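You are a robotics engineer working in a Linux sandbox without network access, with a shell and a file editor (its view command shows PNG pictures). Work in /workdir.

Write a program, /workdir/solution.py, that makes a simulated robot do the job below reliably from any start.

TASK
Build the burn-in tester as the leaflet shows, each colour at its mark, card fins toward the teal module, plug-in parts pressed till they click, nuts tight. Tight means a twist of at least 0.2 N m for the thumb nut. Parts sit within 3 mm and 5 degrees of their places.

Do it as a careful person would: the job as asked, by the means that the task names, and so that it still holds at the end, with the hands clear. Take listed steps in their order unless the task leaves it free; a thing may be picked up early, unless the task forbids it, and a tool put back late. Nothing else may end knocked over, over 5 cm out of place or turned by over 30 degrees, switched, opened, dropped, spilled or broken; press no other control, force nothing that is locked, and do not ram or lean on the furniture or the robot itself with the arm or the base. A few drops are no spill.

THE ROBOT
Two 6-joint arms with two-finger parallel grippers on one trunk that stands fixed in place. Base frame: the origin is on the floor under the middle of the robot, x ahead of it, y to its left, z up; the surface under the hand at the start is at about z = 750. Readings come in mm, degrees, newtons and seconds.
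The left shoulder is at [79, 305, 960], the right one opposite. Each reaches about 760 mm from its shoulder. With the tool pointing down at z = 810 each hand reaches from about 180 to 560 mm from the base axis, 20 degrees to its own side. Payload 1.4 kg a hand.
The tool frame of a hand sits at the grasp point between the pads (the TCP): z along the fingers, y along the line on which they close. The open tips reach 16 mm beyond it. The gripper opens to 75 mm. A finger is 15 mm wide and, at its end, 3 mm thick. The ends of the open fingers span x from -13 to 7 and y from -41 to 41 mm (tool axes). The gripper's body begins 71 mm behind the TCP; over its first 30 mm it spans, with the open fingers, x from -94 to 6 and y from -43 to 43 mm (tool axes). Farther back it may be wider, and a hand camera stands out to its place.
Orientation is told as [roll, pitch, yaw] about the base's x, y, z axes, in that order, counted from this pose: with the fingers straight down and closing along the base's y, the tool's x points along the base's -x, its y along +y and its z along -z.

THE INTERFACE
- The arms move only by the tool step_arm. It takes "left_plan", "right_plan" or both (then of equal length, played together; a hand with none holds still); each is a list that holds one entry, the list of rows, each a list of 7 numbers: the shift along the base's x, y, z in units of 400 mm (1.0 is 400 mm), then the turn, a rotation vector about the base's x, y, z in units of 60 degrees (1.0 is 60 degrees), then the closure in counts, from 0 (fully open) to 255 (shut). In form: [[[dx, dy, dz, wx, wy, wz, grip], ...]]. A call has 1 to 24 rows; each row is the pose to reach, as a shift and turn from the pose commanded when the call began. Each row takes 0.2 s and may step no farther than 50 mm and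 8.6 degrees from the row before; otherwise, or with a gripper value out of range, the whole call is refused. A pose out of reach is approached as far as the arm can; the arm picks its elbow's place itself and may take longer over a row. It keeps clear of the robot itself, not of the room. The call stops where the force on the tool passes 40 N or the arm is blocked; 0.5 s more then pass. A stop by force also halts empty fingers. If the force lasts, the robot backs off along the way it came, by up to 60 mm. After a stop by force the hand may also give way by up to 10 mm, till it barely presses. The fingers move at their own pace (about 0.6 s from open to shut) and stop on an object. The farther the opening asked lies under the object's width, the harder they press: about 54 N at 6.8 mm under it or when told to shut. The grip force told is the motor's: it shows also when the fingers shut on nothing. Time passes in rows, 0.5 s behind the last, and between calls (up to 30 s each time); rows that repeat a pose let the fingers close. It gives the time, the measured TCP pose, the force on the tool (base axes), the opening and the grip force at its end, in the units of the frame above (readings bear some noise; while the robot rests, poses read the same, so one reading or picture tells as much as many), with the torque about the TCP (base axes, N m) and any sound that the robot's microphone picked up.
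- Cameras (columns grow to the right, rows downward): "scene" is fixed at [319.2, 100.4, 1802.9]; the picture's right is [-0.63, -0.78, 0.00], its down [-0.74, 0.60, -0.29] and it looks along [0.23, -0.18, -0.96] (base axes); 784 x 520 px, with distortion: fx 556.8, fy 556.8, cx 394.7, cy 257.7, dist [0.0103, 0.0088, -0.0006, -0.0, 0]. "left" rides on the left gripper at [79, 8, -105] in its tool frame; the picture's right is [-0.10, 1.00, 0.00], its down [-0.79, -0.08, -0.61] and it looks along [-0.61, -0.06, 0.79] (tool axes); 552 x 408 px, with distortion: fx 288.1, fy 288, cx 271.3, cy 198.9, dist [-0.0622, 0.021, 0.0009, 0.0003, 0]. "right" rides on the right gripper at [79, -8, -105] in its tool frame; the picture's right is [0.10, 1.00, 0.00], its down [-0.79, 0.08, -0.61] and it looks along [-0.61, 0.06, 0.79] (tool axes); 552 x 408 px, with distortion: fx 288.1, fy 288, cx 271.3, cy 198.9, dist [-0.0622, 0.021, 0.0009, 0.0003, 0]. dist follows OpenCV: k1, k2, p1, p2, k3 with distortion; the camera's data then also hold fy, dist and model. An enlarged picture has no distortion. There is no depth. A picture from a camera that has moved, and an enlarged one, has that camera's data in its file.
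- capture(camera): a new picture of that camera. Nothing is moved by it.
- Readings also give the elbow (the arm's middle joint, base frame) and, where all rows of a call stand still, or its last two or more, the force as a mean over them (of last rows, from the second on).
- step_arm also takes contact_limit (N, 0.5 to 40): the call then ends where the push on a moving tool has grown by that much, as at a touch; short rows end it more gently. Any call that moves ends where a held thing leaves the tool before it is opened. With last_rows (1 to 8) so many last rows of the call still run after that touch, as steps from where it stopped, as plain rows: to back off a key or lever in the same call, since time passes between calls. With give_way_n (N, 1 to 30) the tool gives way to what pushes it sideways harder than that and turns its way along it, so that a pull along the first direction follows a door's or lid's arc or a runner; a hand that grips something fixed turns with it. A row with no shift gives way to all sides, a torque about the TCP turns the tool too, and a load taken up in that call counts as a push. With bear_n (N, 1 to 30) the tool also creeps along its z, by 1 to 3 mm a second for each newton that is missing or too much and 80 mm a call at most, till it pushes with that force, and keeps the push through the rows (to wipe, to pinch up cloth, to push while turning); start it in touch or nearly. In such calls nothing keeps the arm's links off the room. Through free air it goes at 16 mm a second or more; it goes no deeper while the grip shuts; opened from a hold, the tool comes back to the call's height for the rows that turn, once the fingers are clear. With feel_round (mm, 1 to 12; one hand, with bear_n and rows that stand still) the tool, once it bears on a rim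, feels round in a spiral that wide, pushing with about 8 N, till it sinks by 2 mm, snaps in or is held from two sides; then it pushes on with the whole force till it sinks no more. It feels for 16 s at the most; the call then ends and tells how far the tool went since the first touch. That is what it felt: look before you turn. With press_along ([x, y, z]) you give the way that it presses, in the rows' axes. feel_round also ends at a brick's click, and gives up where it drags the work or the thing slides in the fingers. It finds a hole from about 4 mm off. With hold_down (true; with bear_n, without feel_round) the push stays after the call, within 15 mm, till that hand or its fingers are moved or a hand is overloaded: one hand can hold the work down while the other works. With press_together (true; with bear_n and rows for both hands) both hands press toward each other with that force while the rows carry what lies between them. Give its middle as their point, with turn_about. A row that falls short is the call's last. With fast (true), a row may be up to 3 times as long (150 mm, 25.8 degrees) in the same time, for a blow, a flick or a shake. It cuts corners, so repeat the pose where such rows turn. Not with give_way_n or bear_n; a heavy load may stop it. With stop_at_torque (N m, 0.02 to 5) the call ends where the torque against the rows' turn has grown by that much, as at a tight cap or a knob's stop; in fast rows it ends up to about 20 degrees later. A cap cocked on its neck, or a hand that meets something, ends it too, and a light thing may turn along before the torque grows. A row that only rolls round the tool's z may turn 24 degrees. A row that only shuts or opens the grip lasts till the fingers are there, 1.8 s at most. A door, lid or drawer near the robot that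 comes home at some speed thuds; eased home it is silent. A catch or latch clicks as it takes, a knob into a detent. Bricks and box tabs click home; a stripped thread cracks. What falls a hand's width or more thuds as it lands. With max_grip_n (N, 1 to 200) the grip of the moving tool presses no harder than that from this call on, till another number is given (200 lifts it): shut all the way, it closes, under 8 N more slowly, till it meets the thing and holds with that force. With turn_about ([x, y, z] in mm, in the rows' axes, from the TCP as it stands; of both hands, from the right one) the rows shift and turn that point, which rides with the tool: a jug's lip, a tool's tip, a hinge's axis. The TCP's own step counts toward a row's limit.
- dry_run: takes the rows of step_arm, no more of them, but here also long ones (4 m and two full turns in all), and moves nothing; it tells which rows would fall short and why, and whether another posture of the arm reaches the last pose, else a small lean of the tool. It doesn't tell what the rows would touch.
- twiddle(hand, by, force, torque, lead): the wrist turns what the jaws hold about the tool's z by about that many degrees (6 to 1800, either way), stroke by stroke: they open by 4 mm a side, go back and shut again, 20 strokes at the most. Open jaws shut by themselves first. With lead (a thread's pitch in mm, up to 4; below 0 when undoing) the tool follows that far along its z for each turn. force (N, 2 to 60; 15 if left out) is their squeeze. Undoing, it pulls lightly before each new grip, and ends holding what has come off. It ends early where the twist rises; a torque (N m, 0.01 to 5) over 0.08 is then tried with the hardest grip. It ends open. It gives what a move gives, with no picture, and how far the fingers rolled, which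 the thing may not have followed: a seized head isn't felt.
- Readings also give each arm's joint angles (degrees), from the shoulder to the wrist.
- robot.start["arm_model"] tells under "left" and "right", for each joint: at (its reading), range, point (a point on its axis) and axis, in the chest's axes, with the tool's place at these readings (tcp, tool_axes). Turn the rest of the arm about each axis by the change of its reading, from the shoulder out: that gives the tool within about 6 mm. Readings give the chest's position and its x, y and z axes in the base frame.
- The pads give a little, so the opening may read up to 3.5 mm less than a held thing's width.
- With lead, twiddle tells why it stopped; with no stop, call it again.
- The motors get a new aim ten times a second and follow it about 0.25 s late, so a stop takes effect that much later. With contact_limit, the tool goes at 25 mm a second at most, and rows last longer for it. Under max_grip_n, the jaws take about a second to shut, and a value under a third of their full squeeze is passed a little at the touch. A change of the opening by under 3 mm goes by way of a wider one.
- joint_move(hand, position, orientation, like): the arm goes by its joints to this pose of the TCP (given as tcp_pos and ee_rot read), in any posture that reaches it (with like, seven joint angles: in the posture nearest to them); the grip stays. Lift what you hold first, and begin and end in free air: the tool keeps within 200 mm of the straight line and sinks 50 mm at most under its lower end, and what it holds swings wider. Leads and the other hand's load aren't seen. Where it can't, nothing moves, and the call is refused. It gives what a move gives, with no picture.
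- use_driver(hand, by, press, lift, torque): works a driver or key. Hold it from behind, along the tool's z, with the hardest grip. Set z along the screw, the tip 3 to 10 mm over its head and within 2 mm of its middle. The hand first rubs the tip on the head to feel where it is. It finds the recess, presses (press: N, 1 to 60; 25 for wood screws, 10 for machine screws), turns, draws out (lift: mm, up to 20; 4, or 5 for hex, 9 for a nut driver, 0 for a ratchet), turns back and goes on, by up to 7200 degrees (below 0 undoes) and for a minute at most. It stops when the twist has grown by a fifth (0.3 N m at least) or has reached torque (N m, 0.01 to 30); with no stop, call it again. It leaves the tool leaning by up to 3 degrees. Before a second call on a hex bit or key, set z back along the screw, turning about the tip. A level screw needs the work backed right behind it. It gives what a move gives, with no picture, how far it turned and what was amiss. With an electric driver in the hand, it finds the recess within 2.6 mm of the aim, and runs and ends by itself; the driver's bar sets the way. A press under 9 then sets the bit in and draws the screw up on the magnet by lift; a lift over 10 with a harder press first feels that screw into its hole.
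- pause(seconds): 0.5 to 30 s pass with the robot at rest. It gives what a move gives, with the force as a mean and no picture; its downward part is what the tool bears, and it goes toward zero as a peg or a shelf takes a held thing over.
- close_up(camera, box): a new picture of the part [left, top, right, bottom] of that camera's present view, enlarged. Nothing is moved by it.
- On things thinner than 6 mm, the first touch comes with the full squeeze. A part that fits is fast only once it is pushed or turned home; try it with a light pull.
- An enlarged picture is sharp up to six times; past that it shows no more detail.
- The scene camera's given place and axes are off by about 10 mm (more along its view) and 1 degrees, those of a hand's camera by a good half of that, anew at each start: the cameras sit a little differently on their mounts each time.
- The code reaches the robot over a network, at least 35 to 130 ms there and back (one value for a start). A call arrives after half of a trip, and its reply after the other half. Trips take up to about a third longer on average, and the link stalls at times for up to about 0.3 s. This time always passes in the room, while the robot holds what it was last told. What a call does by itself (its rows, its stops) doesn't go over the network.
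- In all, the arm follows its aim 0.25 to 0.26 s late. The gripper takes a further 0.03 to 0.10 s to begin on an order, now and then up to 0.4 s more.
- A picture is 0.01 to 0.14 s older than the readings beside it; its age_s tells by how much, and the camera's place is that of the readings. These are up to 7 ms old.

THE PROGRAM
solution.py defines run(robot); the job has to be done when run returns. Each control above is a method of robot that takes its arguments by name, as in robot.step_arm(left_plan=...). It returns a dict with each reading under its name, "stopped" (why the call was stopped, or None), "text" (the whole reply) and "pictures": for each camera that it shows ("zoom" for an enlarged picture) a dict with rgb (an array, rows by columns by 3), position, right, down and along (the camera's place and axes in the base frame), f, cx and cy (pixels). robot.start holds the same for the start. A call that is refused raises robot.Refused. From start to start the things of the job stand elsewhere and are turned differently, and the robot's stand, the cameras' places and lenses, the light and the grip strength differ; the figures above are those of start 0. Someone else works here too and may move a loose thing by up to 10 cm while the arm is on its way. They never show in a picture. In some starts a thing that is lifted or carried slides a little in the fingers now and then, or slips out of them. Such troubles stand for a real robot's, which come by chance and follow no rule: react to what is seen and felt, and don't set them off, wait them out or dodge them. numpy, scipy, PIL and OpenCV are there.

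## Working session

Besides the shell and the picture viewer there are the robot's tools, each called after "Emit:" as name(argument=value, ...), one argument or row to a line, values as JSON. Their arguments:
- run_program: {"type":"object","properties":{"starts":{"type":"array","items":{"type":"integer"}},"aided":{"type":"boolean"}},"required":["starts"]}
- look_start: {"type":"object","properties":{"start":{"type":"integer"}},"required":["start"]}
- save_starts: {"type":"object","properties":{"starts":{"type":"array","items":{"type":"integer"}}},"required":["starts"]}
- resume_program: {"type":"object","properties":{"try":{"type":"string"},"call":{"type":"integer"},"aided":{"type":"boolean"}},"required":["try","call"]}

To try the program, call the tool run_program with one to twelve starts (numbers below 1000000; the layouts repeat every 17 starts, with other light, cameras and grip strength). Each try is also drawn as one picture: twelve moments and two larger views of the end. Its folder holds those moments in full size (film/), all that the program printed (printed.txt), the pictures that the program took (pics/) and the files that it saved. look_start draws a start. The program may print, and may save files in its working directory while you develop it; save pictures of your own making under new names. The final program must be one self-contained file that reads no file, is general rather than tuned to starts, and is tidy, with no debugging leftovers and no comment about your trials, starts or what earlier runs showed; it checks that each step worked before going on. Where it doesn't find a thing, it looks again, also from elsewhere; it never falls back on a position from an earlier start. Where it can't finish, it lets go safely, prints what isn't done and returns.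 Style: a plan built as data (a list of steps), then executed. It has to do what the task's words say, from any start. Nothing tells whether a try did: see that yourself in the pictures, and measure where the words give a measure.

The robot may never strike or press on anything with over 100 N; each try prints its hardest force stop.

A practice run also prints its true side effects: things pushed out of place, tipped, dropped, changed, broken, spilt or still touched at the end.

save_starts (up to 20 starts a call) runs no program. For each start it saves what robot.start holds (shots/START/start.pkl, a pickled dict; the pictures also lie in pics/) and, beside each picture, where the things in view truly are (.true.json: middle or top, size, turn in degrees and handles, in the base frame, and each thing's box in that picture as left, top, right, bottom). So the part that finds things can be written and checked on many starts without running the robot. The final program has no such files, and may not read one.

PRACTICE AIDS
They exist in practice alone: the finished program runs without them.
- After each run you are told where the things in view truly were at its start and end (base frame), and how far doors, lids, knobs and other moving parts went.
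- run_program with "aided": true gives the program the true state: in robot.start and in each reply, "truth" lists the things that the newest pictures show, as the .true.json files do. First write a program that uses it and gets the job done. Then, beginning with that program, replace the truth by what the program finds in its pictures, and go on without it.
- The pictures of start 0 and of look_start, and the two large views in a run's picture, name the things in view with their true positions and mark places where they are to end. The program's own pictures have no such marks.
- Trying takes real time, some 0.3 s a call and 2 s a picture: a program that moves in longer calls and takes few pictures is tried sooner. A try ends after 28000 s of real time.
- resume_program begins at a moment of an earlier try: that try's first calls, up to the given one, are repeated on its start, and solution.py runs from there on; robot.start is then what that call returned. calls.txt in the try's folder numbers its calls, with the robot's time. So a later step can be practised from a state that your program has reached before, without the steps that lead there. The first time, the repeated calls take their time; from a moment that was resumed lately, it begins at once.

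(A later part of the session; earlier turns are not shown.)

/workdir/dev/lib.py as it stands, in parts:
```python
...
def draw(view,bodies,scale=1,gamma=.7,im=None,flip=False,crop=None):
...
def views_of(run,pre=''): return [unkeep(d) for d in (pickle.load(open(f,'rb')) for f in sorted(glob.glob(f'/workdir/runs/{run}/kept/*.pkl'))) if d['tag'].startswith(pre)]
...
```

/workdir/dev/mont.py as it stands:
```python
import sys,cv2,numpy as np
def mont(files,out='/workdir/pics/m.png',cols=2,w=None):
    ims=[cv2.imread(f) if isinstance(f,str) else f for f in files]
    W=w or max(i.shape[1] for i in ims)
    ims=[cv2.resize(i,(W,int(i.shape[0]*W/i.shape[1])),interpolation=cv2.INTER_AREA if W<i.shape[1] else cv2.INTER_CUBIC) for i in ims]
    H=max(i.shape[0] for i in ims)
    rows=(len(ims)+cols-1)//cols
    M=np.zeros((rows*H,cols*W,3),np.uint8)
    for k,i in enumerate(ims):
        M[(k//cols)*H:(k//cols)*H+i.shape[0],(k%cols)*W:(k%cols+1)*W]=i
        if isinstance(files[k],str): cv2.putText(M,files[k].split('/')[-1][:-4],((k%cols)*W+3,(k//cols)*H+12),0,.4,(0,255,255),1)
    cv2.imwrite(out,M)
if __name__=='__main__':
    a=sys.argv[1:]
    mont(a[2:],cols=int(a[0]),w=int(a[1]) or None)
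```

```bash
cd /workdir; cat src/l_fit.py src/m_run.py; cat dev/h.py dev/devlog.py dev/build.py dev/ed.py dev/stats.py dev/feas.py dev/show.py
```

```text
# ---------------------------------------------------------------- fitting parts

STROKE = 96  # the wrist turns a nut from this far on one side of its middle to as far on the other
LEAD = 0.66  # how far a nut comes down in one stroke
TIGHT = 0.38  # N m, with room for the friction in the reading


def offset_from(cell, arm, seat):
    """The twist from its seat to the part in the hand, in the chassis' axes."""
    return between(seat, inv(cell.chassis.pose) @ arm.pose @ arm.in_hand)


def over_seat(cell, arm, seat, height):
    """The tool's pose with the part in the hand so high over its seat."""
    return shifted(cell.chassis.pose @ seat @ inv(arm.in_hand), Z * height)


def view_held(cell, arm, seat, zoom):
    """One picture that shows how the part lies in the hand and where its seat is."""
    check_held(arm)
    part, guess = arm.held, arm.pose @ arm.in_hand
    view = arm.look(np.r_[apply(guess, part.shape.corners), apply(cell.chassis.pose @ seat, CUBE * (45, 45, 5))], zoom)
    measure_held(cell, arm, view)
    found = cell.sight_chassis(arm, view)
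    keep('held ' + part.name, view, arm, bodies=[(part.shape, arm.pose @ arm.in_hand), cell.chassis.body], guess=guess, others=cell.bodies(cell.chassis))
    return found


def carry_over(cell, arm, seat):
    """Brings the part in the hand over its seat, with a look from afar first."""
    entry = arm.held.entry
    over = arm.raised(over_seat(cell, arm, seat, entry))
    arm.travel(arm.raised(shifted(over, -80 * over[:3, 2] * (1, 1, 0))))
    if not view_held(cell, arm, seat, 1.2):
        raise Trouble('the chassis is not where it was')
    arm.move(arm.raised(over_seat(cell, arm, seat, entry)), over_seat(cell, arm, seat, entry + 25), stride=25)


def likeliest(arm, missed):
    """Where a seat most likely is, given the offsets at which the part caught on its rim."""
    grid = np.mgrid[-4.8:4.9:0.4, -4.8:4.9:0.4, 0:1].reshape(3, -1).T
    depth = (arm.pose @ arm.camera)[:3, 2] * (1, 1, 0)
    chance = np.exp(-((grid ** 2).sum(1) - 0.55 * (grid @ depth / norm(depth)) ** 2) / 2.4)
    for miss in missed:
        chance *= 1 - 0.92 * np.exp(-(((grid - miss) ** 2).sum(1) / 1.1) ** 2)
    return grid[chance.argmax()]


def seek(cell, arm, seat, enter):
    """Tries the likeliest places round the seat in turn, till enter tells that the part has gone in."""
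    carry_over(cell, arm, seat)
    entry, missed = arm.held.entry, []
    while len(missed) < 12:
        arm.move(over_seat(cell, arm, seat, entry + 16), over_seat(cell, arm, seat, entry + 11), stride=10)
        view_held(cell, arm, seat, 2.2)
        wanted = likeliest(arm, missed)
        arm.settle(shifted(over_seat(cell, arm, seat, entry + 3), wanted), -Z * 6, 0.7)
        check_held(arm)
        aside = offset_from(cell, arm, seat)[:3] * (1, 1, 0)
        log(' settled', wanted, offset_from(cell, arm, seat))
        if enter(cell, arm, shifted(seat, aside)):
            log(' hops', len(missed))
            return
        missed.append(aside)
        arm.move(shifted(arm.pose, Z * (entry + 8 - offset_from(cell, arm, seat)[2])), stride=6, free=False)
    raise Trouble(f'the {arm.held.name} does not go in')


def lower(cell, arm, seat):
    """Lowers the part into its guides; false if it catches on their rim."""
    entry = arm.held.entry
    if entry > 10:
        arm.move(over_seat(cell, arm, seat, entry - 5), stride=3, free=False, force=-3 * Z)
        log(' in', offset_from(cell, arm, seat), arm.force)
        if offset_from(cell, arm, seat)[2] > entry - 4.5:
            return False
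    arm.move(over_seat(cell, arm, seat, 0), stride=3, free=False)
    log(' down', offset_from(cell, arm, seat), arm.force, arm.clicks)
    return True


def plug_in(cell, arm, seat):
    """Lowers the part and presses it harder and harder; true once it clicks."""
    clicks = arm.clicks
    if not lower(cell, arm, seat):
        return False
    start = arm.pose
    for force in PRESSES:
        if arm.clicks > clicks or not arm.push(-Z * force, start):
            break
        log(' press', offset_from(cell, arm, seat), arm.force, arm.clicks - clicks)
    arm.relax()
    cell.loosen_chassis(1.0, 0.3)
    return arm.clicks > clicks


def lay_on(cell, arm, seat):
    """Lowers the bar over the studs; true once it lies on the posts."""
    if not lower(cell, arm, seat):
        return False
    arm.push(-Z * 4)
    arm.relax()
    log(' laid', offset_from(cell, arm, seat))
    return offset_from(cell, arm, seat)[2] < 4


def stroke(cell, arm, seat, height, count=10):
    """The tool's poses through one stroke that turns a nut on its stud clockwise."""
    stud = cell.chassis.pose @ seat
    outward = stud[:2, 3] - arm.chain.base
    middle = np.degrees(np.arctan2(outward[1], outward[0]))
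    nut = shifted(stud, Z * height)[:3, 3]
    hold = arm.in_hand[:3, 3] if arm.held else inv(Grasp(arm, KINDS['nut'].grips[0], 0, 0).pose)[:3, 3]
    return [pose(nut, aim(middle + yaw, 0)) @ pose(-hold) for yaw in np.linspace(STROKE, -STROKE, count + 1)]


def turning_arms(cell, seat):
    """The arms that can turn a nut on this stud, or else the one that comes nearest to it."""
    rooms = {arm: min(map(arm.room, stroke(cell, arm, seat, 15)[1:-1])) for arm in cell.arms.values()}
    return [arm for arm, room in rooms.items() if room >= min(25, max(rooms.values()))]


def start_thread(cell, arm, seat):
    """Turns the nut on the stud's end under a light push; true if it then withstands a pull."""
    entry = arm.held.entry
    path = stroke(cell, arm, seat, entry - 1, 24)
    arm.move(path[0], stride=3, free=False, force=-2 * Z)
    log(' on', offset_from(cell, arm, seat))
    arm.roll(path[1:], 0, 7, -3 * Z)
    arm.relax()
    low = offset_from(cell, arm, seat)[2]
    arm.push(4 * Z)
    rise = offset_from(cell, arm, seat)[2] - low
    log(' turned', low, rise, arm.gap)
    arm.relax()
    check_held(arm)
    if rise < 4 and low < entry - 1:
        return True
    arm.move(shifted(arm.pose, Z * 12), stride=6, free=False)
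    arm.roll(stroke(cell, arm, seat, entry + 12)[::-1], 0, 12)
    return False


def check_fitted(cell, arm, part):
    """Looks at the chassis and a part on it; gives how far the part is from its seat, or None if it is not seen."""
    view = arm.look(part.corners(30), 2.2)
    cell.sight_chassis(arm, view)
    fit = search_shape([view], part.shape, part.pose, scatter((0.5, 0.5, 2, 2, 2, 1)), cell.bodies(part))
    log(' SEATED', part.name, fit.share, between(part.pose, fit.pose))
    keep('seated ' + part.name, view, arm, bodies=[(part.shape, fit.pose), cell.chassis.body], guess=part.pose, others=cell.bodies(cell.chassis, part))
    return between(part.pose, fit.pose) if fit.share > 0.35 else None


def fit_part(cell, kind, index):
    """Puts a part of the kind, and of the colour of the mark there, into its seat."""
    seat = pose(SEATS[kind][index])
    if kind == 'card' and cell.marks['module'][0] == 'teal':
        seat = turned(seat, 180)
    arm = next((arm for arm in cell.arms.values() if arm.held), None)
    arm = arm or fetch(cell, kind, cell.marks[kind][index] if kind in cell.marks else None, seat)
    part, goal = arm.held, seat
    if kind == 'nut':
        goal = turned(seat, yaw_of(inv(cell.chassis.pose) @ stroke(cell, arm, seat, 0)[0] @ arm.in_hand))
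    seek(cell, arm, goal, {'bar': lay_on, 'nut': start_thread}.get(kind, plug_in))
    let_go(arm, 11 if kind in ('bar', 'nut') else 7)
    part.holder, part.slot = cell.chassis, seat
    cell.put(cell.chassis, cell.chassis.pose)
    if kind != 'nut':
        check_fitted(cell, arm, part)
    report(cell, part)


def twist_home(arm):
    """Turns the gripped nut on in small steps with the hardest grip; true once it withstands the full twist."""
    arm.grip(0, max_grip_n=200)
    for _ in range(12):
        log('  twist', yaw_of(arm.pose @ pose(turn=DOWN)), arm.torque, arm.force, arm.gap)
        if arm.torque[2] >= TIGHT or arm.room(arm.pose) < 16:
            break
        arm.twist(max(-0.4, arm.torque[2] - TIGHT - 0.06))
    tight = arm.torque[2] >= TIGHT
    arm.twist(arm.torque[2])
    log('  eased', yaw_of(arm.pose @ pose(turn=DOWN)), arm.torque, arm.force, arm.gap, say(arm))
    return tight


def tighten(cell, index):
    """Runs a nut that has caught its thread down, stroke by stroke, and tightens it."""
    seat = pose(SEATS['nut'][index])
    nut = min(cell.contents(cell.chassis), key=lambda part: norm(part.slot - seat))
    arm = min(turning_arms(cell, seat), key=lambda arm: norm(between(arm.pose, nut.pose)[:3]))
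    cell.park(arm)
    arm.opening = 35
    above = stroke(cell, arm, seat, 45)
    if norm(between(arm.pose, above[-1])[:3]) > 30:
        arm.travel(above[0])
    arm.move(*arm.sweep(arm.pose, above[0]))
    if not cell.sight_chassis(arm, arm.look()):
        raise Trouble('the chassis is not where it was')
    arm.move(stroke(cell, arm, seat, 20)[0], stride=12)
    arm.settle(stroke(cell, arm, seat, 1)[0], -Z * 8, 1.2)
    for count in range(16):
        path = stroke(cell, arm, seat, 0.5)
        nut.strokes += 1
        free = arm.roll(path[1:], 0, 20 if nut.strokes < 9 else 6, max_grip_n=18, stop_at_torque=0.17)
        log(' stroke', count, between(path[-1], arm.pose), arm.gap, arm.stopped)
        if not arm.grips(24.5):
            raise Trouble('the fingers missed the nut')
        if not free and twist_home(arm):
            break
        done = np.argmin([norm(between(tool, arm.pose)) for tool in path])
        arm.roll(path[max(done - 1, 0)::-1], 35, 20)
    else:
        raise Trouble('the nut does not get tight')
    withdraw(arm, 40)
    cell.loosen_chassis(2, 1)
    check_fitted(cell, arm, nut)


# ---------------------------------------------------------------- the plan

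ATTEMPTS = 5
Step = namedtuple('Step', 'title action arguments needs_survey', defaults=((), True))


def make_plan():
    plan = [Step('find the chassis and read its marks', find_chassis, (), False),
            Step('find the edges of the bench', measure_bench, (), False),
            Step('find the parts', survey, (), False),
            Step('draw the chassis within reach', draw_near)]
    for kind, seats in SEATS.items():
        for index in reversed(range(len(seats))):
            name = f'{kind} {index + 1} of {len(seats)}'
            plan.append(Step('fit ' + name, fit_part, (kind, index)))
            if kind == 'nut':
                plan.append(Step('tighten ' + name, tighten, (index,)))
    return plan + [Step('take the hands away', Cell.park, (), False)]


def clear_hands(cell):
    """Takes both hands off the work; a part that is still gripped stays in its hand."""
    for arm in cell.arms.values():
        arm.relax()
        if arm.held and not arm.grips(arm.grasp.width):
            arm.held = None
        if arm.held:
            arm.move(shifted(arm.pose, Z * 30), stride=7, free=False)
        elif norm(between(arm.pose, PARKED[arm.side])[:3]) > 50:
            withdraw(arm, arm.opening or arm.gap + 10)


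def carry_out(cell, step):
    """Does a step, and after trouble looks round and tries it again; true if it got done."""
    for attempt in range(ATTEMPTS):
        try:
            if attempt:
                clear_hands(cell)
                if step.needs_survey:
                    survey(cell)
            step.action(cell, *step.arguments)
            return True
        except (Trouble, cell.robot.Refused) as trouble:
            print(f'{step.title}: {trouble}')
            log('TROUBLE', step.title, trouble)
    return False


def give_up(cell):
    """Lays down what a hand still holds and takes the hands away."""
    try:
        clear_hands(cell)
        for arm in cell.arms.values():
            if arm.held:
                places = (place for places in free_spots(cell, arm.held, arm.chain.base + (320, 0)) for place in places)
                place = next((place for place in places if arm.room(place @ arm.grasp.level) > 20), None)
                if place is not None:
                    set_down(cell, arm, place)
        cell.park()
    except (Trouble, cell.robot.Refused) as trouble:
        print(f'while taking the hands away: {trouble}')


def run(robot):
    cell, plan = Cell(robot), make_plan()
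    for number, step in enumerate(plan):
        if not carry_out(cell, step):
            give_up(cell)
            print('Not done: ' + '; '.join(step.title for step in plan[number:]))
            return
    print('The tester is built.')
from lib import *
import lib,os,re
class Proxy:
    """counts calls, writes every call to trace.txt"""
    def __init__(s,robot,n=0): s.r=robot;s.n=n;s.start=robot.start;s.Refused=robot.Refused;s.f=open('trace.txt','w');s.last=robot.start;s.truth=robot.start.get('truth')
    def __getattr__(s,name):
        if name.startswith('__'): raise AttributeError(name)
        def call(**kw):
            s.n+=1
            o={k:(v if not k.endswith('_plan') else '%d rows to %s'%(len(v[0]),np.round(np.array(v[0][-1])*(400,400,400,60,60,60,1),1).tolist())) for k,v in kw.items()}
            try: r=getattr(s.r,name)(**kw)
            except Exception as e: s.f.write('%d %s %s REFUSED %s\n'%(s.n,name,o,e));s.f.flush();raise
            t=' | '.join(l for l in r.get('text','').split('\n') if not re.match(r'(left_|right_|chest|time|truth|left joints|right joints|stops so far)',l) and 'centre' not in l)
            h='left' if 'left_plan' in kw or kw.get('hand')=='left' else 'right'
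            if h+'_tcp_pos' in r and name not in('capture','close_up'): t='t%.1f %s %s F%s T%s g%s/%s '%(r['time'],r[h+'_tcp_pos'],r[h+'_ee_rot'],r[h+'_contact_force'],r[h+'_torque'],r[h+'_finger_gap'],r[h+'_finger_force'])+t;s.last=r
            else: t=''
            if r.get('truth'): s.truth=r['truth']
            s.f.write('%d %s %s -> %s\n'%(s.n,name,o,t[:700]));s.f.flush();return r
        return call
    def __reduce__(s): return (int,(s.n,))
def checkpoint(c,name):
    pickle.dump(c,open('ck_%s.pkl'%name,'wb'));log('CHECKPOINT',name,c.robot.n)
def restore(robot,run,name):
    c=pickle.load(open('/workdir/runs/%s/ck_%s.pkl'%(run,name),'rb'));c.robot=Proxy(robot,c.robot)
    for a in c.arms.values(): a.robot=c.robot
    for p,q in zip(c.things,make_kit()):
        for k in('grips','entry','turns','tilts','cue'): setattr(p,k,getattr(q,k))
    return c
def go(c,first=0,last=99,skip=()):
    plan=make_plan()[:last];bad=0
    for n,step in list(enumerate(plan))[first:]:
        if n in skip: continue
        log('#### STEP',n,step.title);checkpoint(c,str(n))
        if not carry_out(c,step):
            checkpoint(c,'fail%d'%n);give_up(c);print('NOT DONE',n,step.title);bad+=1
            if bad>1 or n<4: return
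    print('done')
import time as _time
_T0=_time.time()
def _fmt(a):
    if isinstance(a,np.ndarray): return '['+' '.join('%.1f'%v for v in a.ravel())+']'
    if isinstance(a,(float,np.floating)): return '%.2f'%a
    return str(a)
_LOG=[None]
def log(*a):
    s='%4.0f '%(_time.time()-_T0)+' '.join(map(_fmt,a))
    if _LOG[0] is None: print(s)
    else: _LOG[0].write(s+'\n');_LOG[0].flush()
def say(a):
    import re
    return ' | '.join(l for l in a.text.split('\n') if not re.match(r'(left_|right_|chest|time|truth|left joints|right joints|stops so far)',l) and 'centre' not in l)[:400]
def report(c,p):
    T=[t for t in getattr(c.robot,'truth',None) or [] if norm(np.array(t['centre'])-apply(p.pose,p.shape.middle))<22]
    log(' RESULT',[{k:v for k,v in t.items() if k not in('box','size')} for t in T if p.kind in t['name']],apply(p.pose,p.shape.middle))
"""concatenates src into one file without the development calls"""
import ast,glob,sys
src=''.join(open(f).read() for f in sorted(glob.glob('/workdir/src/*.py')))
drop=set()
for n in ast.walk(ast.parse(src)):
    if isinstance(n,ast.Expr) and isinstance(n.value,ast.Call) and getattr(n.value.func,'id','') in('log','keep','report'):
        drop|=set(range(n.lineno,n.end_lineno+1))
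out=''.join(l for i,l in enumerate(src.splitlines(True),1) if i not in drop)
while '\n\n\n\n' in out: out=out.replace('\n\n\n\n','\n\n\n')
ast.parse(out);open(sys.argv[1] if len(sys.argv)>1 else '/workdir/solution.py','w').write(out);print(len(out.splitlines()),'lines')
def sub(f,a,b,n=1):
    f='/workdir/src/'+[x for x in __import__('os').listdir('/workdir/src') if x.startswith(f+'_')][0]
    s=open(f).read();assert s.count(a)==n,(f,a,s.count(a));open(f,'w').write(s.replace(a,b))
import re,glob,sys,collections,numpy as np
T=collections.Counter();H=collections.Counter();S=[]
for f in sorted(sum([glob.glob(f'/workdir/runs/{a}*/log.txt') for a in sys.argv[1:]],[])):
    for l in open(f):
        m=re.search(r"RESULT \[\{'name': '(.*?)'.*?'tilt': (\d+)",l)
        if m: T[m[1].split()[-1],int(m[2])]+=1
        m=re.search(r'hops (\d+)',l)
        if m: H[int(m[1])]+=1
        m=re.search(r'SEATED (.*) ([\d.]+) \[(.*)\]',l)
        if m: S.append((m[1].split()[-1],float(m[2]),*map(float,m[3].split())))
print(sorted(T.items()));print(sorted(H.items()))
for k in sorted({s[0] for s in S}):
    a=np.array([s[1:] for s in S if s[0]==k]);print(k,len(a),'share min %.2f'%a[:,0].min(),'max abs',np.abs(a[:,1:]).max(0),'rms',np.sqrt((a[:,1:]**2).mean(0)).round(1))
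from lib import *
LAY=pickle.load(open('/workdir/dev/layouts.pkl','rb'))
def world(s):
    st=pickle.load(open(f'/workdir/shots/{s}/start.pkl','rb'))
    class R: start=st
    c=Cell(R);L=LAY[s];c.chassis.pose=L['chassis'];c.scene.pose=L['camera']
    name={'retaining bar':'bar','fan cartridge':'fan','plug-in relay':'relay','power module':'grey module','network module':'teal module'}
    for t in L['things']:
        n=name.get(t['name']) or t['name'].split()[0]+' '+t['name'].split()[-1]
        q=[p for p in c.things if p.name==n and p.pose is None]
        if q: q[0].pose=flat(*t['centre'][:2],t['yaw']+90,t['foot_top_z'][0])
    for p,n in zip(c.of_kind('nut'),L['nuts']): p.pose=flat(*n[:2])
    K=lambda k:[p for p in c.of_kind(k) if p.pose is not None]
    def mid(ps): return flat(*np.mean([p.pose[:2,3] for p in ps],0),yaw_of(ps[0].pose))
    H=c.things[1:5];P=[mid(K('card')),mid(K('fan')),mid([p for p in K('fuse') if p.paint=='purple'])@pose((0,18,0)),mid(K('bar'))]
    for p in c.of_kind('card'): p.slot=pose((0,64-32*('green','orange','red','white','yellow').index(p.paint),4))
    for p,k in zip(c.of_kind('fuse'),(1,0,2,4,3)): p.slot=pose((0,72-36*k,4))
    for h,p in zip(H,P): c.put(h,p)
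    c.arms['right'].wall=-535 if s==0 else -585;c.front=260 if s==0 else 213;c.walls=[(Shape([box('grey',(0,1000),(-300,0),(0,500))],100),flat(0,-535 if s==0 else -585))]
    return c
def simulate(s):
    c=world(s);out=[];t=time.time();room,way=find_lane(c);out.append('lane %d -> y%d'%(room,way[-1][1,3]));c.put(c.chassis,way[-1]);A=list(c.arms.values())
    f=lambda g:'%s%d/%d%s'%(g.arm.side[0],g.width,g.tilt,'c%d'%g.cant if g.cant else '')
    for kind,seats in SEATS.items():
      for i in reversed(range(len(seats))):
        seat=pose(seats[i]);parts=[p for p in c.of_kind(kind) if p.holder is not c.chassis and(kind not in c.marks or p.paint==c.marks[kind][i])];arms=turning_arms(c,seat) if kind=='nut' else A;o=kind[:2]+':'
        for _ in range(4):
            goal=Station(c.chassis.pose@seat,parts[0].entry+25,7,21*(kind not in('bar','nut')))
            cost,g,p=min(((*best_grasp(grasps_of(p,arms),[Station(p.pose),goal],c.obstacles(p)),p) for p in parts),key=itemgetter(0))
            if g: o+=f(g);break
            parts.sort(key=lambda part:min(norm(part.pose[:2,3]-arm.chain.base) for arm in A));p=parts[0]
            g,place=plan_staging(c,p,arms,goal)
            if g: o+='['+f(g)+']';p.pose=flat(*place[:2,3],yaw_of(place)*(kind!='nut'));p.holder=None;continue
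            g=plan_dragging(c,p)
            if not g: o+='FAIL';break
            o+='{'+f(g)+'}';d=np.r_[g.arm.chain.base-p.pose[:2,3],0];p.pose=shifted(p.pose,55*d/norm(d))
        p.holder,p.slot=c.chassis,seat;c.put(c.chassis,c.chassis.pose)
        if kind not in('card','fuse') or '[' in o or 'F' in o or '{' in o: out.append(o)
    print(s,' '.join(out),'%.0fs'%(time.time()-t),flush=True)
if __name__=='__main__':
    for s in map(int,sys.argv[1:]): simulate(s)
from h import *
run=sys.argv[1];pre=sys.argv[2] if len(sys.argv)>2 else '';sel=eval('np.s_['+sys.argv[3]+']') if len(sys.argv)>3 else np.s_[:]
V=[v for v in views_of(run) if re.search(pre,v.tag)][sel];ims=[]
for v in V:
    im=draw(v,v.d.get('bodies',[]),flip=True);cv2.putText(im,v.tag,(3,14),0,.5,(0,255,255),1);ims.append(im)
mont(ims,cols=min(3,len(ims)) if len(ims)!=4 else 2,w=520 if len(ims)>4 or len(ims)==3 else 700)
```

```bash
cd /workdir; cat dev/lib.py; ls runs | tail -30; ls runs/030_start28; du -sh runs; df -h /workdir | tail -1
```

```text
import os,glob,sys,pickle,time
for _f in sorted(glob.glob('/workdir/src/*.py')): exec(compile(open(_f).read(),_f,'exec'))
exec(open('/workdir/dev/devlog.py').read())
np.set_printoptions(precision=2,suppress=True,linewidth=200)
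from mont import mont
def load(s,run='006'): return pickle.load(open(f'/workdir/runs/{run}_start{s}/log.pkl','rb'))['log']
def draw(view,bodies,scale=1,gamma=.7,im=None,flip=False,crop=None):
    im=cv2.resize((255*(view.rgb/255.)**gamma).astype(np.uint8)[...,::-1],None,fx=scale,fy=scale,interpolation=cv2.INTER_CUBIC)
    for k,(s,p) in enumerate(bodies):
        e=Edges(view,s,p,[b for j,b in enumerate(bodies) if j!=k],limit=9000)
        if not e.count: continue
        px,n=e.locate(p)
        for q,nn,pa in zip(px,n,e.painted):
            t=nn[::-1]*(1,-1);c=(q+.5)*scale-.5
            cv2.line(im,tuple(((c-t*1.2)*16).astype(int)),tuple(((c+t*1.2)*16).astype(int)),(0,0,255) if pa else (255,255,0),1,cv2.LINE_AA,4)
    if crop is not None: im=im[int(crop[1]*scale):int(crop[3]*scale),int(crop[0]*scale):int(crop[2]*scale)]
    return cv2.rotate(im,cv2.ROTATE_180) if flip else im
def tune(make,par,data,free=None,iters=3,fixed=(),spread=(20,20,20,4,4,4),reach=3,pw=.3):
    """data: list of [view,pose,others]; bundle-adjusts shape parameters"""
    par=dict(par);names=[k for k in (free or par) if k not in fixed]
    for it in range(iters):
        S=make(par);alts=[]
        for k in names:
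            q=dict(par);q[k]+=1e-3;alts.append(make(q))
        H=np.eye(len(names)+1)*pw;g=np.zeros(len(names)+1);rs=[]
        for d in data:
            v,p=d[0],d[1];oth=d[2] if len(d)>2 else ()
            sp=d[3] if len(d)>3 else spread
            f=fit_shape([v],S,p,sp,oth,reaches=(3,2,2));p=d[1]=f.pose
            e=Edges(v,S,p,oth,limit=9000)
            if e.count<8: continue
            e.learn_colours(p);px,n,off,w=e.measure(p,reach);Jp=e.slopes(p,n)
            eye=apply(inv(p),v.pose[:3,3]);base=S.outline(eye)[0];cols=[]
            for a in alts:
                o=a.outline(eye)[0]
                cols.append((((o-base)[e.index]@p[:3,:3].T)*Jp[:,:3]).sum(1)/1e-3 if len(o)==len(base) else np.zeros(e.count))
            Jq=np.array(cols+[np.sign(e.step.sum(1))*0]).T
            w=w/(1+(off/1.)**2);rs.append(np.sqrt((w*off**2).sum()/w.sum()))
            A=Jp.T@(Jp*w[:,None])+np.diag(1/np.maximum(sp,1e-3)**2);B=Jq.T@(Jp*w[:,None])
            H+=Jq.T@(Jq*w[:,None])-B@np.linalg.solve(A,B.T);g+=Jq.T@(w*off)-B@np.linalg.solve(A,Jp.T@(w*off))
        x=np.linalg.solve(H,g)
        for k,dx in zip(names,x): par[k]+=float(np.clip(dx*1.3,-.8,.8))
    print('rms',np.round(rs,2));print({k:round(v,2) for k,v in par.items()})
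    return par
def tool_of(r,h): return pose(r[h+'_tcp_pos'],Rotation.from_euler('xyz',r[h+'_ee_rot'],degrees=True).as_matrix()@DOWN)
KEPT=[]
def keep(tag,view,arm=None,**kw):
    os.makedirs('kept',exist_ok=True)
    KEPT.append(dict(tag=tag,rgb=view.rgb,f=view.f,centre=view.centre,pose=view.pose.copy(),blind=view.blind,tool=arm and arm.pose,side=arm and arm.side,gap=arm and arm.gap,**kw));pickle.dump(KEPT[-1],open('kept/%03d.pkl'%(len(KEPT)-1),'wb'));KEPT[-1]=None;return view
def dump(**kw): pickle.dump(dict(log=KEPT,**kw),open('log.pkl','wb'))
def unkeep(d):
    p=d['pose'];v=View(dict(rgb=d['rgb'],f=d['f'],cx=d['centre'][0],cy=d['centre'][1],position=p[:3,3],right=p[:3,0],down=p[:3,1],along=p[:3,2]));v.blind=d['blind'];v.d=d;v.tag=d['tag'];return v
def views_of(run,pre=''): return [unkeep(d) for d in (pickle.load(open(f,'rb')) for f in sorted(glob.glob(f'/workdir/runs/{run}/kept/*.pkl'))) if d['tag'].startswith(pre)]
def pic(v,g=.7): return (255*(v.rgb/255.)**g).astype(np.uint8)[::-1,::-1,::-1]
def quiet(): _LOG[0]=open('log.txt','w')
def truth_things(r):
    out=[]
    for t in r['truth']:
        n=t['name'];c=t['centre'];p=flat(c[0],c[1],t['yaw']+90,t['foot_top_z'][0]);w=n.split()[0]
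        s={'retaining':bar_shape,'fan':fan_shape,'plug-in':relay_shape,'network':lambda:module_shape('teal'),'power':lambda:module_shape('grey')}.get(w)
        s=s() if s else card_shape(w) if 'card' in n else fuse_shape(w) if 'fuse' in n else None
        if s: out.append(Thing(n,s,p))
    return out
def tune2(make,par,data,fixed=(),reaches=(10,8,6,5,4,3,3,2),pw=.15,cap=1.5):
    """data: [view,pose,others,spread,anchor]; priors stay anchored"""
    par=dict(par);names=[k for k in par if k not in fixed]
    for reach in reaches:
        S=make(par);alts=[make({**par,k:par[k]+1e-3}) for k in names]
        H=np.eye(len(names))*pw;g=np.zeros(len(names));rs=[];back=[]
        for d in data:
            v,p,oth,sp,anchor=d;e=Edges(v,S,p,oth,limit=9000)
            if e.count<8: continue
            if reach<5: e.learn_colours(p)
            px,n,off,w=e.measure(p,reach);Jp=e.slopes(p,n)
            eye=apply(inv(p),v.pose[:3,3]);base=S.outline(eye)[0];cols=[]
            for a in alts:
                o=a.outline(eye)[0]
                cols.append((((o-base)[e.index]@p[:3,:3].T)*Jp[:,:3]).sum(1)/1e-3 if len(o)==len(base) else np.zeros(e.count))
            Jq=np.array(cols).T;w=w/(1+(off/(reach/2.5))**2);rs.append(np.sqrt((w*off**2).sum()/w.sum()));w=w/(1+w.sum()/100)
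            P=np.diag(1/np.maximum(sp,1e-3)**2);A=Jp.T@(Jp*w[:,None])+P;B=Jq.T@(Jp*w[:,None]);b=Jp.T@(w*off)-P@between(anchor,p)
            H+=Jq.T@(Jq*w[:,None])-B@np.linalg.solve(A,B.T);g+=Jq.T@(w*off)-B@np.linalg.solve(A,b);back.append((d,A,B,b))
        x=np.clip(np.linalg.solve(H,g),-cap,cap)
        for k,dx in zip(names,x): par[k]+=float(dx)
        for d,A,B,b in back: d[1]=nudged(d[1],np.linalg.solve(A,b-B.T@x))
    print('rms',np.round(rs,2));print({k:round(v,2) for k,v in par.items()})
    return par
024_start16
024_start3
025_start0
025_start16
025_start3
026_start3
027_start0
027_start11
027_start3
028_start0
028_start17
028_start34
029_start18
029_start19
029_start20
029_start21
029_start22
029_start23
030_start24
030_start25
030_start26
030_start27
030_start28
030_start29
030_start30
030_start31
030_start32
030_start33
030_start35
030_start37
calls.txt
ck_0.pkl
ck_1.pkl
ck_10.pkl
ck_11.pkl
ck_12.pkl
ck_13.pkl
ck_14.pkl
ck_15.pkl
ck_16.pkl
ck_17.pkl
ck_18.pkl
ck_19.pkl
ck_2.pkl
ck_20.pkl
ck_21.pkl
ck_22.pkl
ck_23.pkl
ck_24.pkl
ck_25.pkl
ck_3.pkl
ck_4.pkl
ck_5.pkl
ck_6.pkl
ck_7.pkl
ck_8.pkl
ck_9.pkl
ck_fail20.pkl
film
film.png
kept
log.txt
pics
printed.txt
solution.py
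trace.txt
18G	runs
/dev/vda        252G   20G   62G  24% /
```

View /workdir/start0/pics/000_scene.png

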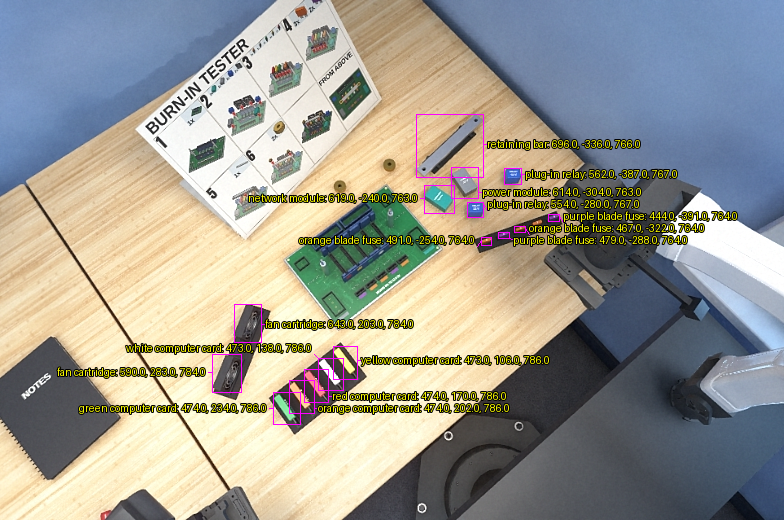

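```bash
cd /workdir; cp -r src src_bak4; grep -n "hops [2-9]\|hops 1[0-9]" runs/030*/log.txt runs/029*/log.txt; awk '$1>=1560 && $1<=1660' runs/030_start26/log.txt | grep -v "miss" | cut -c1-150 | tail -70
```

```text
runs/030_start26/log.txt:249: 584  hops 2
runs/030_start26/log.txt:623:1320  hops 2
runs/030_start26/log.txt:751:1656  hops 8
runs/030_start28/log.txt:395: 952  hops 2
runs/030_start29/log.txt:561:1227  hops 3
runs/030_start29/log.txt:723:1644  hops 10
runs/030_start29/log.txt:792:1775  hops 3
runs/030_start30/log.txt:230: 568  hops 2
runs/030_start32/log.txt:819:2091  hops 3
runs/030_start35/log.txt:364: 828  hops 2
runs/030_start37/log.txt:384: 902  hops 2
runs/029_start22/log.txt:436:1479  hops 8
runs/029_start23/log.txt:219: 725  hops 2
runs/029_start23/log.txt:393:1269  hops 2
1562  press [-0.4 -2.5 1.1 -0.3 0.1 -0.2] [1.1 0.6 18.7] 0
1573  in hand 0.99 113 [1.6 -0.2 -2.3 0.0 -1.1 -0.0]
1574 right chassis 0.84 289 [-0.3 -0.7 -1.2 0.0 0.2 0.0] 2.88
1590  settled [-1.2 -1.2 0.0] [1.0 -1.2 11.8 -0.1 -0.8 -0.2]
1594  down [1.4 -0.5 4.5 -0.0 -0.1 0.1] [-1.7 -1.1 3.2] 8
1597  press [0.8 -0.8 3.5 -0.2 0.2 0.3] [3.0 3.8 7.4] 0
1600  press [1.6 -1.9 0.9 -0.1 0.1 0.1] [-3.7 -1.1 13.7] 0
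1602  press [1.6 -2.5 0.6 -0.4 0.1 0.2] [0.2 0.9 19.0] 0
1610  in hand 0.96 110 [1.8 -0.2 -2.6 0.1 -1.0 0.1]
1611 right chassis 0.87 260 [-0.3 1.5 0.6 0.0 0.1 0.2] 2.27
1616  settled [-1.2 -1.2 0.0] [-1.2 -0.9 11.6 -0.1 0.1 -0.0]
1619  down [0.8 1.2 9.6 0.2 -0.1 -0.0] [-0.5 -1.7 5.6] 8
1622  press [1.1 -0.3 2.9 0.0 -0.2 -0.2] [1.0 0.3 5.7] 0
1625  press [0.9 -1.7 1.8 -0.4 0.0 -0.4] [-0.9 0.0 12.0] 0
1628  press [-0.2 -1.9 1.1 -0.6 0.0 -0.3] [1.8 0.8 18.4] 0
1638  in hand 1.00 114 [1.9 -0.2 -2.7 0.1 -0.9 -0.1]
1638 right chassis 0.89 268 [-0.2 0.1 0.2 0.1 0.1 0.1] 0.32
1647  settled [-0.8 1.2 0.0] [-0.8 0.9 10.3 -0.0 0.2 0.2]
1650  down [-1.2 -0.3 8.4 0.0 0.1 0.0] [0.1 0.1 4.5] 8
1654  press [-2.6 -3.2 2.8 -0.4 0.4 -0.2] [-3.9 -3.4 6.8] 1
1656  hops 8
```

```bash
cd /workdir; sed -n 668,755p runs/030_start26/log.txt | grep -v "miss" | cut -c1-130 ; echo; sed -n 615,725p runs/030_start29/log.txt | grep -v "miss" | cut -c1-130
```

```text
1420  press [0.1 -0.2 2.9 -0.4 -0.4 0.0] [0.4 0.2 9.4] 0
1424  press [0.1 -0.8 2.1 -0.5 -0.4 -0.1] [0.5 0.1 14.4] 0
1428  press [-0.4 -1.5 1.3 -0.8 -0.4 -0.1] [0.7 -0.1 20.4] 0
1437  in hand 0.98 114 [1.5 -0.2 -2.2 0.0 -1.0 0.0]
1438 right chassis 0.89 270 [0.1 -0.5 0.0 0.1 0.1 0.0] 0.46
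1445  settled [0.4 0.0 0.0] [-0.1 -0.4 10.2 -0.0 0.2 -0.0]
1449  down [1.2 0.1 2.8 -0.3 -0.1 -0.0] [0.6 0.2 5.3] 8
1453  press [1.0 -0.1 2.0 -0.4 -0.1 0.0] [1.0 0.9 10.9] 0
1457  press [0.9 -0.3 -0.1 -0.6 -0.5 0.1] [0.8 -0.9 14.7] 0
1460  press [1.1 -1.7 -0.7 -0.8 -0.3 0.0] [0.5 0.3 19.9] 0
1471  in hand 1.00 115 [1.6 -0.2 -2.3 -0.0 -1.1 -0.0]
1472 right chassis 0.86 280 [-0.7 0.8 -0.1 0.1 0.1 0.1] 0.68
1483  settled [1.2 0.0 0.0] [1.3 0.4 10.3 0.2 -0.1 -0.0]
1486  down [0.7 0.3 3.7 0.2 -0.3 0.1] [-1.1 -2.2 1.7] 8
1489  press [0.5 -0.2 0.9 -0.2 -0.3 0.2] [0.6 -0.4 7.9] 0
1491  press [0.7 -1.5 0.1 -0.3 -0.3 0.0] [0.6 1.2 12.5] 0
1494  press [0.0 -1.9 -0.5 -0.3 -0.4 0.1] [1.3 1.0 18.9] 0
1504  in hand 0.97 111 [1.6 -0.2 -2.3 0.0 -1.1 0.0]
1505 right chassis 0.89 254 [0.5 -0.8 0.2 0.0 0.1 -0.1] 1.02
1512  settled [0.0 0.8 0.0] [0.6 0.8 11.4 0.0 -0.1 -0.1]
1516  down [-0.1 -0.3 3.3 0.0 -0.0 -0.0] [-1.2 -0.6 3.3] 8
1519  press [-0.2 -1.1 2.0 -0.1 0.3 0.1] [-0.8 -1.4 9.3] 0
1522  press [0.0 -1.8 1.2 -0.1 0.2 0.2] [2.2 1.6 15.5] 0
1526  press [0.1 -2.5 -1.0 -0.4 0.1 0.2] [-2.2 -2.7 20.2] 0
1536  in hand 1.00 115 [1.7 -0.2 -2.6 -0.0 -1.0 -0.0]
1538 right chassis 0.87 284 [-0.9 1.1 -0.2 0.0 0.0 0.2] 1.28
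1551  settled [1.2 -0.8 0.0] [0.8 -0.6 10.8 -0.1 -0.1 0.1]
1554  down [0.4 0.1 3.7 0.1 -0.2 0.1] [0.6 0.1 1.9] 8
1557  press [-0.2 -1.1 2.7 -0.1 0.0 0.0] [0.2 1.8 7.4] 0
1559  press [-0.6 -1.5 1.7 -0.2 0.0 -0.1] [-0.2 0.6 14.2] 0
1562  press [-0.4 -2.5 1.1 -0.3 0.1 -0.2] [1.1 0.6 18.7] 0
1573  in hand 0.99 113 [1.6 -0.2 -2.3 0.0 -1.1 -0.0]
1574 right chassis 0.84 289 [-0.3 -0.7 -1.2 0.0 0.2 0.0] 2.88
1590  settled [-1.2 -1.2 0.0] [1.0 -1.2 11.8 -0.1 -0.8 -0.2]
1594  down [1.4 -0.5 4.5 -0.0 -0.1 0.1] [-1.7 -1.1 3.2] 8
1597  press [0.8 -0.8 3.5 -0.2 0.2 0.3] [3.0 3.8 7.4] 0
1600  press [1.6 -1.9 0.9 -0.1 0.1 0.1] [-3.7 -1.1 13.7] 0
1602  press [1.6 -2.5 0.6 -0.4 0.1 0.2] [0.2 0.9 19.0] 0
1610  in hand 0.96 110 [1.8 -0.2 -2.6 0.1 -1.0 0.1]
1611 right chassis 0.87 260 [-0.3 1.5 0.6 0.0 0.1 0.2] 2.27
1616  settled [-1.2 -1.2 0.0] [-1.2 -0.9 11.6 -0.1 0.1 -0.0]
1619  down [0.8 1.2 9.6 0.2 -0.1 -0.0] [-0.5 -1.7 5.6] 8
1622  press [1.1 -0.3 2.9 0.0 -0.2 -0.2] [1.0 0.3 5.7] 0
1625  press [0.9 -1.7 1.8 -0.4 0.0 -0.4] [-0.9 0.0 12.0] 0
1628  press [-0.2 -1.9 1.1 -0.6 0.0 -0.3] [1.8 0.8 18.4] 0
1638  in hand 1.00 114 [1.9 -0.2 -2.7 0.1 -0.9 -0.1]
1638 right chassis 0.89 268 [-0.2 0.1 0.2 0.1 0.1 0.1] 0.32
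1647  settled [-0.8 1.2 0.0] [-0.8 0.9 10.3 -0.0 0.2 0.2]
1650  down [-1.2 -0.3 8.4 0.0 0.1 0.0] [0.1 0.1 4.5] 8
1654  press [-2.6 -3.2 2.8 -0.4 0.4 -0.2] [-3.9 -3.4 6.8] 1
1656  hops 8
1662 right chassis 0.93 420 [0.4 0.3 0.1 0.1 -0.1 -0.2] 1.01
1662  SEATED purple fuse 1.00 [-0.1 0.2 1.0 0.1 -0.5 -0.1]
1662  RESULT [{'name': 'purple blade fuse', 'centre': [343.0, -14.0, 774.0], 'yaw': -94.0, 'tilt': 1, 'foot_top_z': [764.0, 783.0]

1349  settled [-0.8 -0.4 0.0] [-0.3 -0.5 10.3 -0.1 -0.1 -0.1]
1352  down [0.8 -0.1 4.4 0.1 -0.1 0.0] [0.1 1.9 4.9] 7
1356  press [0.2 -0.6 2.1 0.1 0.2 0.0] [-1.1 -0.5 7.6] 0
1359  press [-1.1 -0.3 1.6 0.2 0.4 0.2] [0.7 1.5 14.1] 0
1363  press [-2.4 -1.2 0.5 0.0 0.7 0.3] [-0.7 -0.1 19.4] 0
1372  in hand 0.82 85 [2.0 -0.4 -5.2 0.2 -0.5 -0.4]
1372   loose 0.91 84 [2.9 -0.6 -7.0 0.1 -2.3 -0.1]
1373 right chassis 0.87 349 [-1.1 0.9 -0.1 -0.1 0.1 0.1] 1.44
1380  settled [1.2 0.4 0.0] [1.5 0.6 10.3 0.2 0.3 0.5]
1383  down [-0.3 -0.1 4.6 0.0 -0.0 0.2] [-0.4 -1.4 2.1] 7
1387  press [-1.2 0.3 2.4 0.0 -0.0 0.1] [1.2 0.2 8.8] 0
1391  press [-1.9 0.1 1.7 -0.1 0.1 0.1] [1.1 1.0 14.7] 0
1394  press [-2.6 -1.5 0.7 -0.3 0.4 -0.1] [1.4 2.6 17.7] 0
1404  in hand 0.83 86 [2.1 -0.5 -5.4 0.2 -0.8 -0.3]
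1404   loose 0.90 91 [2.5 -0.5 -6.5 0.2 -4.0 -0.2]
1404 right chassis 0.92 360 [0.2 -0.7 0.2 -0.1 0.1 -0.1] 0.55
1420  settled [-1.6 0.0 0.0] [-2.4 0.3 11.5 -0.1 -0.0 0.3]
1423  down [2.3 1.4 4.5 0.2 -0.2 0.0] [-0.5 0.3 4.3] 7
1426  press [2.0 0.9 3.5 0.2 0.2 -0.1] [-3.7 -3.2 9.8] 0
1429  press [0.4 1.4 2.9 0.1 0.3 -0.2] [1.2 1.6 17.1] 0
1432  press [-0.0 0.6 1.7 0.1 0.6 -0.2] [0.9 0.8 21.5] 0
1440  in hand 0.82 84 [2.0 -0.4 -5.2 0.2 -0.6 -0.4]
1440   loose 0.82 84 [2.9 -0.6 -7.0 0.1 -2.7 -0.1]
1441 right chassis 0.90 345 [0.2 -0.3 0.0 -0.1 0.1 -0.0] 0.28
1456  settled [-1.6 -0.8 0.0] [-2.8 -1.5 11.4 0.1 0.4 -0.0]
1460  down [0.5 1.8 10.4 0.2 -0.1 0.1] [0.8 0.9 6.9] 7
1463  press [-0.4 2.1 10.0 0.2 0.0 0.2] [0.5 0.8 9.5] 0
1466  press [-1.5 -0.4 3.1 -0.5 0.5 0.0] [1.5 -0.2 12.0] 0
1469  press [-2.0 -1.1 2.5 -0.5 0.4 0.0] [1.7 1.5 16.9] 0
1480  in hand 0.93 100 [0.8 -0.3 -3.4 0.1 -0.8 -0.1]
1481 right chassis 0.92 364 [0.1 -0.4 0.1 -0.1 0.1 -0.1] 0.35
1492  settled [-1.6 -0.8 0.0] [-1.4 -0.7 11.4 -0.1 0.0 -0.1]
1494  down [1.9 2.0 4.1 0.1 -0.3 0.3] [1.3 0.7 1.4] 7
1497  press [0.4 2.1 2.6 0.2 -0.2 0.5] [5.1 3.3 7.1] 0
1500  press [-0.2 1.5 1.5 0.1 0.1 0.4] [1.0 1.1 12.7] 0
1503  press [-1.9 0.7 0.6 -0.2 0.3 0.6] [-0.1 0.0 17.3] 0
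1514  in hand 0.83 88 [2.1 -0.5 -5.4 0.2 -0.8 -0.4]
1514   loose 0.83 85 [2.8 -0.6 -6.9 0.1 -3.1 -0.1]
1515 right chassis 0.89 351 [0.0 -0.1 -0.2 -0.0 0.1 -0.1] 0.26
1528  settled [-1.2 0.8 0.0] [-1.2 0.8 11.4 -0.1 0.0 0.1]
1532  down [0.5 0.3 5.0 0.0 0.0 0.1] [-0.6 -2.1 4.8] 7
1535  press [-0.2 -0.5 3.7 0.0 0.2 -0.0] [-1.7 -2.6 9.1] 0
1538  press [-0.8 -0.5 3.2 0.0 0.2 0.1] [0.7 1.4 15.0] 0
1542  press [-2.4 -0.2 2.2 -0.1 0.6 -0.1] [0.3 -0.1 20.5] 0
1551  in hand 0.83 86 [2.2 -0.5 -5.6 0.2 -0.6 -0.4]
1552   loose 0.83 83 [3.1 -0.6 -7.3 0.2 -2.4 -0.0]
1553 right chassis 0.90 348 [0.4 -0.5 0.6 -0.1 0.1 -0.0] 1.00
1559  settled [2.0 -0.4 0.0] [1.8 -0.5 10.1 -0.1 -0.0 0.2]
1563  down [-1.0 0.3 3.1 -0.1 0.1 -0.0] [0.0 -1.0 2.3] 7
1567  press [-2.8 0.8 2.0 -0.0 0.2 0.0] [-0.4 -0.4 10.6] 0
1570  press [-3.4 -0.2 1.2 -0.1 0.5 -0.2] [0.2 -0.3 13.8] 0
1574  press [-5.6 -1.1 -0.3 -0.2 0.8 -0.2] [1.3 0.7 20.2] 0
1585  in hand 0.83 86 [2.2 -0.5 -5.6 0.2 -0.7 -0.4]
1585   loose 0.83 83 [3.1 -0.6 -7.3 0.2 -2.5 -0.1]
1586 right chassis 0.86 337 [-1.5 1.6 0.0 0.0 0.1 0.2] 3.18
1595  settled [0.8 1.6 0.0] [0.8 1.2 11.2 -0.2 0.0 -0.1]
1598  down [0.8 1.1 4.5 0.2 0.2 0.0] [-0.2 0.5 4.9] 7
1601  press [0.4 0.2 2.0 0.3 0.4 -0.1] [0.2 3.2 9.5] 0
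1604  press [-0.5 -0.1 1.4 0.5 0.7 -0.0] [3.0 2.6 13.0] 0
1607  press [-2.0 -0.3 0.5 0.3 0.9 0.0] [1.0 0.2 19.5] 0
1617  in hand 0.91 93 [1.5 -0.4 -4.4 0.2 -0.7 -0.4]
1618 right chassis 0.93 359 [0.0 0.1 -0.1 -0.1 0.1 0.0] 0.50
1632  settled [-0.4 -1.6 0.0] [-2.1 -2.0 10.7 -0.2 0.2 0.1]
1635  down [-1.5 0.5 8.3 0.1 0.2 0.3] [-0.7 -0.4 5.8] 7
1638  press [-2.2 -0.3 6.7 -0.0 0.5 0.1] [-1.5 -1.4 8.4] 0
1641  press [-3.6 0.4 2.9 -0.0 0.6 0.3] [1.7 2.1 12.5] 1
1644  hops 10
1649 right chassis 0.86 341 [0.5 0.3 0.3 0.1 -0.1 0.0] 0.68
```

```bash
cd /workdir; sed -n 645,668p runs/030_start26/log.txt | grep -v "miss" | cut -c1-130 ; echo; sed -n 588,615p runs/030_start29/log.txt | grep -v "miss" | cut -c1-130; grep -h "==  .*fuse" runs/030*/log.txt | awk '{print $5,$6,$7,int($8/5)*5}' | sort | uniq -c
```

```text
1354 right chassis 0.88 297 [-0.8 0.3 -0.3 -0.0 0.0 0.1] 1.48
1370  settled [0.0 0.0 0.0] [0.5 2.1 12.6 0.3 -0.3 0.1]
1373  down [0.7 1.2 3.4 0.3 -0.4 0.1] [0.8 0.1 3.9] 8
1377  press [0.2 0.6 2.3 0.0 -0.4 0.0] [0.4 -0.3 9.8] 0
1380  press [-0.0 0.3 1.8 0.0 -0.3 0.0] [1.2 0.9 15.1] 0
1383  press [-1.0 -0.6 0.7 -0.2 -0.3 0.1] [-1.4 -2.8 19.6] 0
1394  in hand 0.96 109 [2.1 -0.2 -3.2 0.1 -1.2 -0.2]
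1395 right chassis 0.86 268 [0.6 -1.1 -0.0 0.1 0.2 -0.2] 2.07
1412  settled [0.0 0.0 0.0] [-1.3 0.2 11.6 0.2 0.3 0.1]
1416  down [0.7 0.4 4.1 -0.0 -0.2 -0.1] [0.2 -1.5 2.3] 8
1420  press [0.1 -0.2 2.9 -0.4 -0.4 0.0] [0.4 0.2 9.4] 0

1276  settled [0.0 0.0 0.0] [-0.1 0.6 10.2 0.0 -0.2 0.1]
1280  down [-0.0 -0.3 4.9 0.0 -0.1 0.1] [-0.2 -1.5 4.0] 7
1284  press [-1.2 -0.1 3.6 -0.0 0.1 0.2] [1.4 0.6 10.3] 0
1287  press [-3.2 -0.3 2.6 -0.0 0.4 0.3] [-1.3 -2.6 14.1] 0
1290  press [-4.0 -1.4 2.1 -0.1 0.6 0.3] [0.3 -0.5 18.7] 0
1300  in hand 0.83 88 [2.2 -0.5 -5.6 0.0 -0.7 -0.2]
1301   loose 0.91 86 [3.0 -0.6 -7.1 0.1 -2.7 -0.0]
1301 right chassis 0.92 365 [0.0 -0.4 0.1 -0.1 0.1 -0.1] 0.35
1316  settled [0.8 -0.4 0.0] [0.8 -1.1 10.9 -0.1 0.0 -0.0]
1320  down [1.3 1.1 3.2 0.0 -0.1 0.0] [-1.0 0.2 4.5] 7
1323  press [-0.3 1.3 2.2 -0.1 0.5 0.1] [-2.2 -2.7 9.1] 0
1326  press [-0.9 1.2 1.3 -0.1 0.6 0.1] [0.0 -0.1 16.1] 0
1330  press [-3.3 1.5 0.4 -0.2 0.9 0.2] [-1.8 -2.4 21.0] 0
1340  in hand 0.83 86 [2.1 -0.5 -5.5 0.1 -0.6 -0.2]
1341   loose 0.93 83 [3.0 -0.6 -7.2 0.1 -2.5 -0.0]
1341 right chassis 0.90 352 [0.3 -0.5 0.0 -0.1 0.1 -0.1] 0.40
      5 right 18.80 18 30
      1 right 5.10 0 10
      1 right 5.10 0 15
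      1 right 5.10 0 5
     47 right 5.10 12 0
      1 right 5.10 21 0
      4 right 5.10 6 0
```

```bash
cd /workdir; cat > /tmp/t.py <<'E'
from h import *
V=[v for v in views_of('030_start29') if 'fuse' in v.tag and 'locate' not in v.tag]
for i,v in enumerate(V): print(i,v.tag,end='; ')
V=V[14:23]
ims=[]
for v in V:
    im=draw(v,v.d.get('bodies',[])[:1],flip=True);cv2.putText(im,v.tag,(3,14),0,.5,(0,255,255),1);ims.append(im)
mont(ims,cols=3,w=520)
E
dev/py /tmp/t.py
```

```text
0 inspect orange fuse; 1 held orange fuse; 2 held orange fuse; 3 seated orange fuse; 4 inspect purple fuse; 5 held purple fuse; 6 held purple fuse; 7 seated purple fuse; 8 inspect orange fuse; 9 held orange fuse; 10 held orange fuse; 11 held orange fuse; 12 held orange fuse; 13 held orange fuse; 14 seated orange fuse; 15 inspect orange fuse; 16 held orange fuse; 17 held orange fuse; 18 held orange fuse; 19 held orange fuse; 20 held orange fuse; 21 held orange fuse; 22 held orange fuse; 23 held orange fuse; 24 held orange fuse; 25 held orange fuse; 26 held orange fuse; 27 held orange fuse; 28 seated orange fuse; 29 inspect purple fuse; 30 held purple fuse; 31 held purple fuse; 32 held purple fuse; 33 held purple fuse; 34 held purple fuse; 35 seated purple fuse; 
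```

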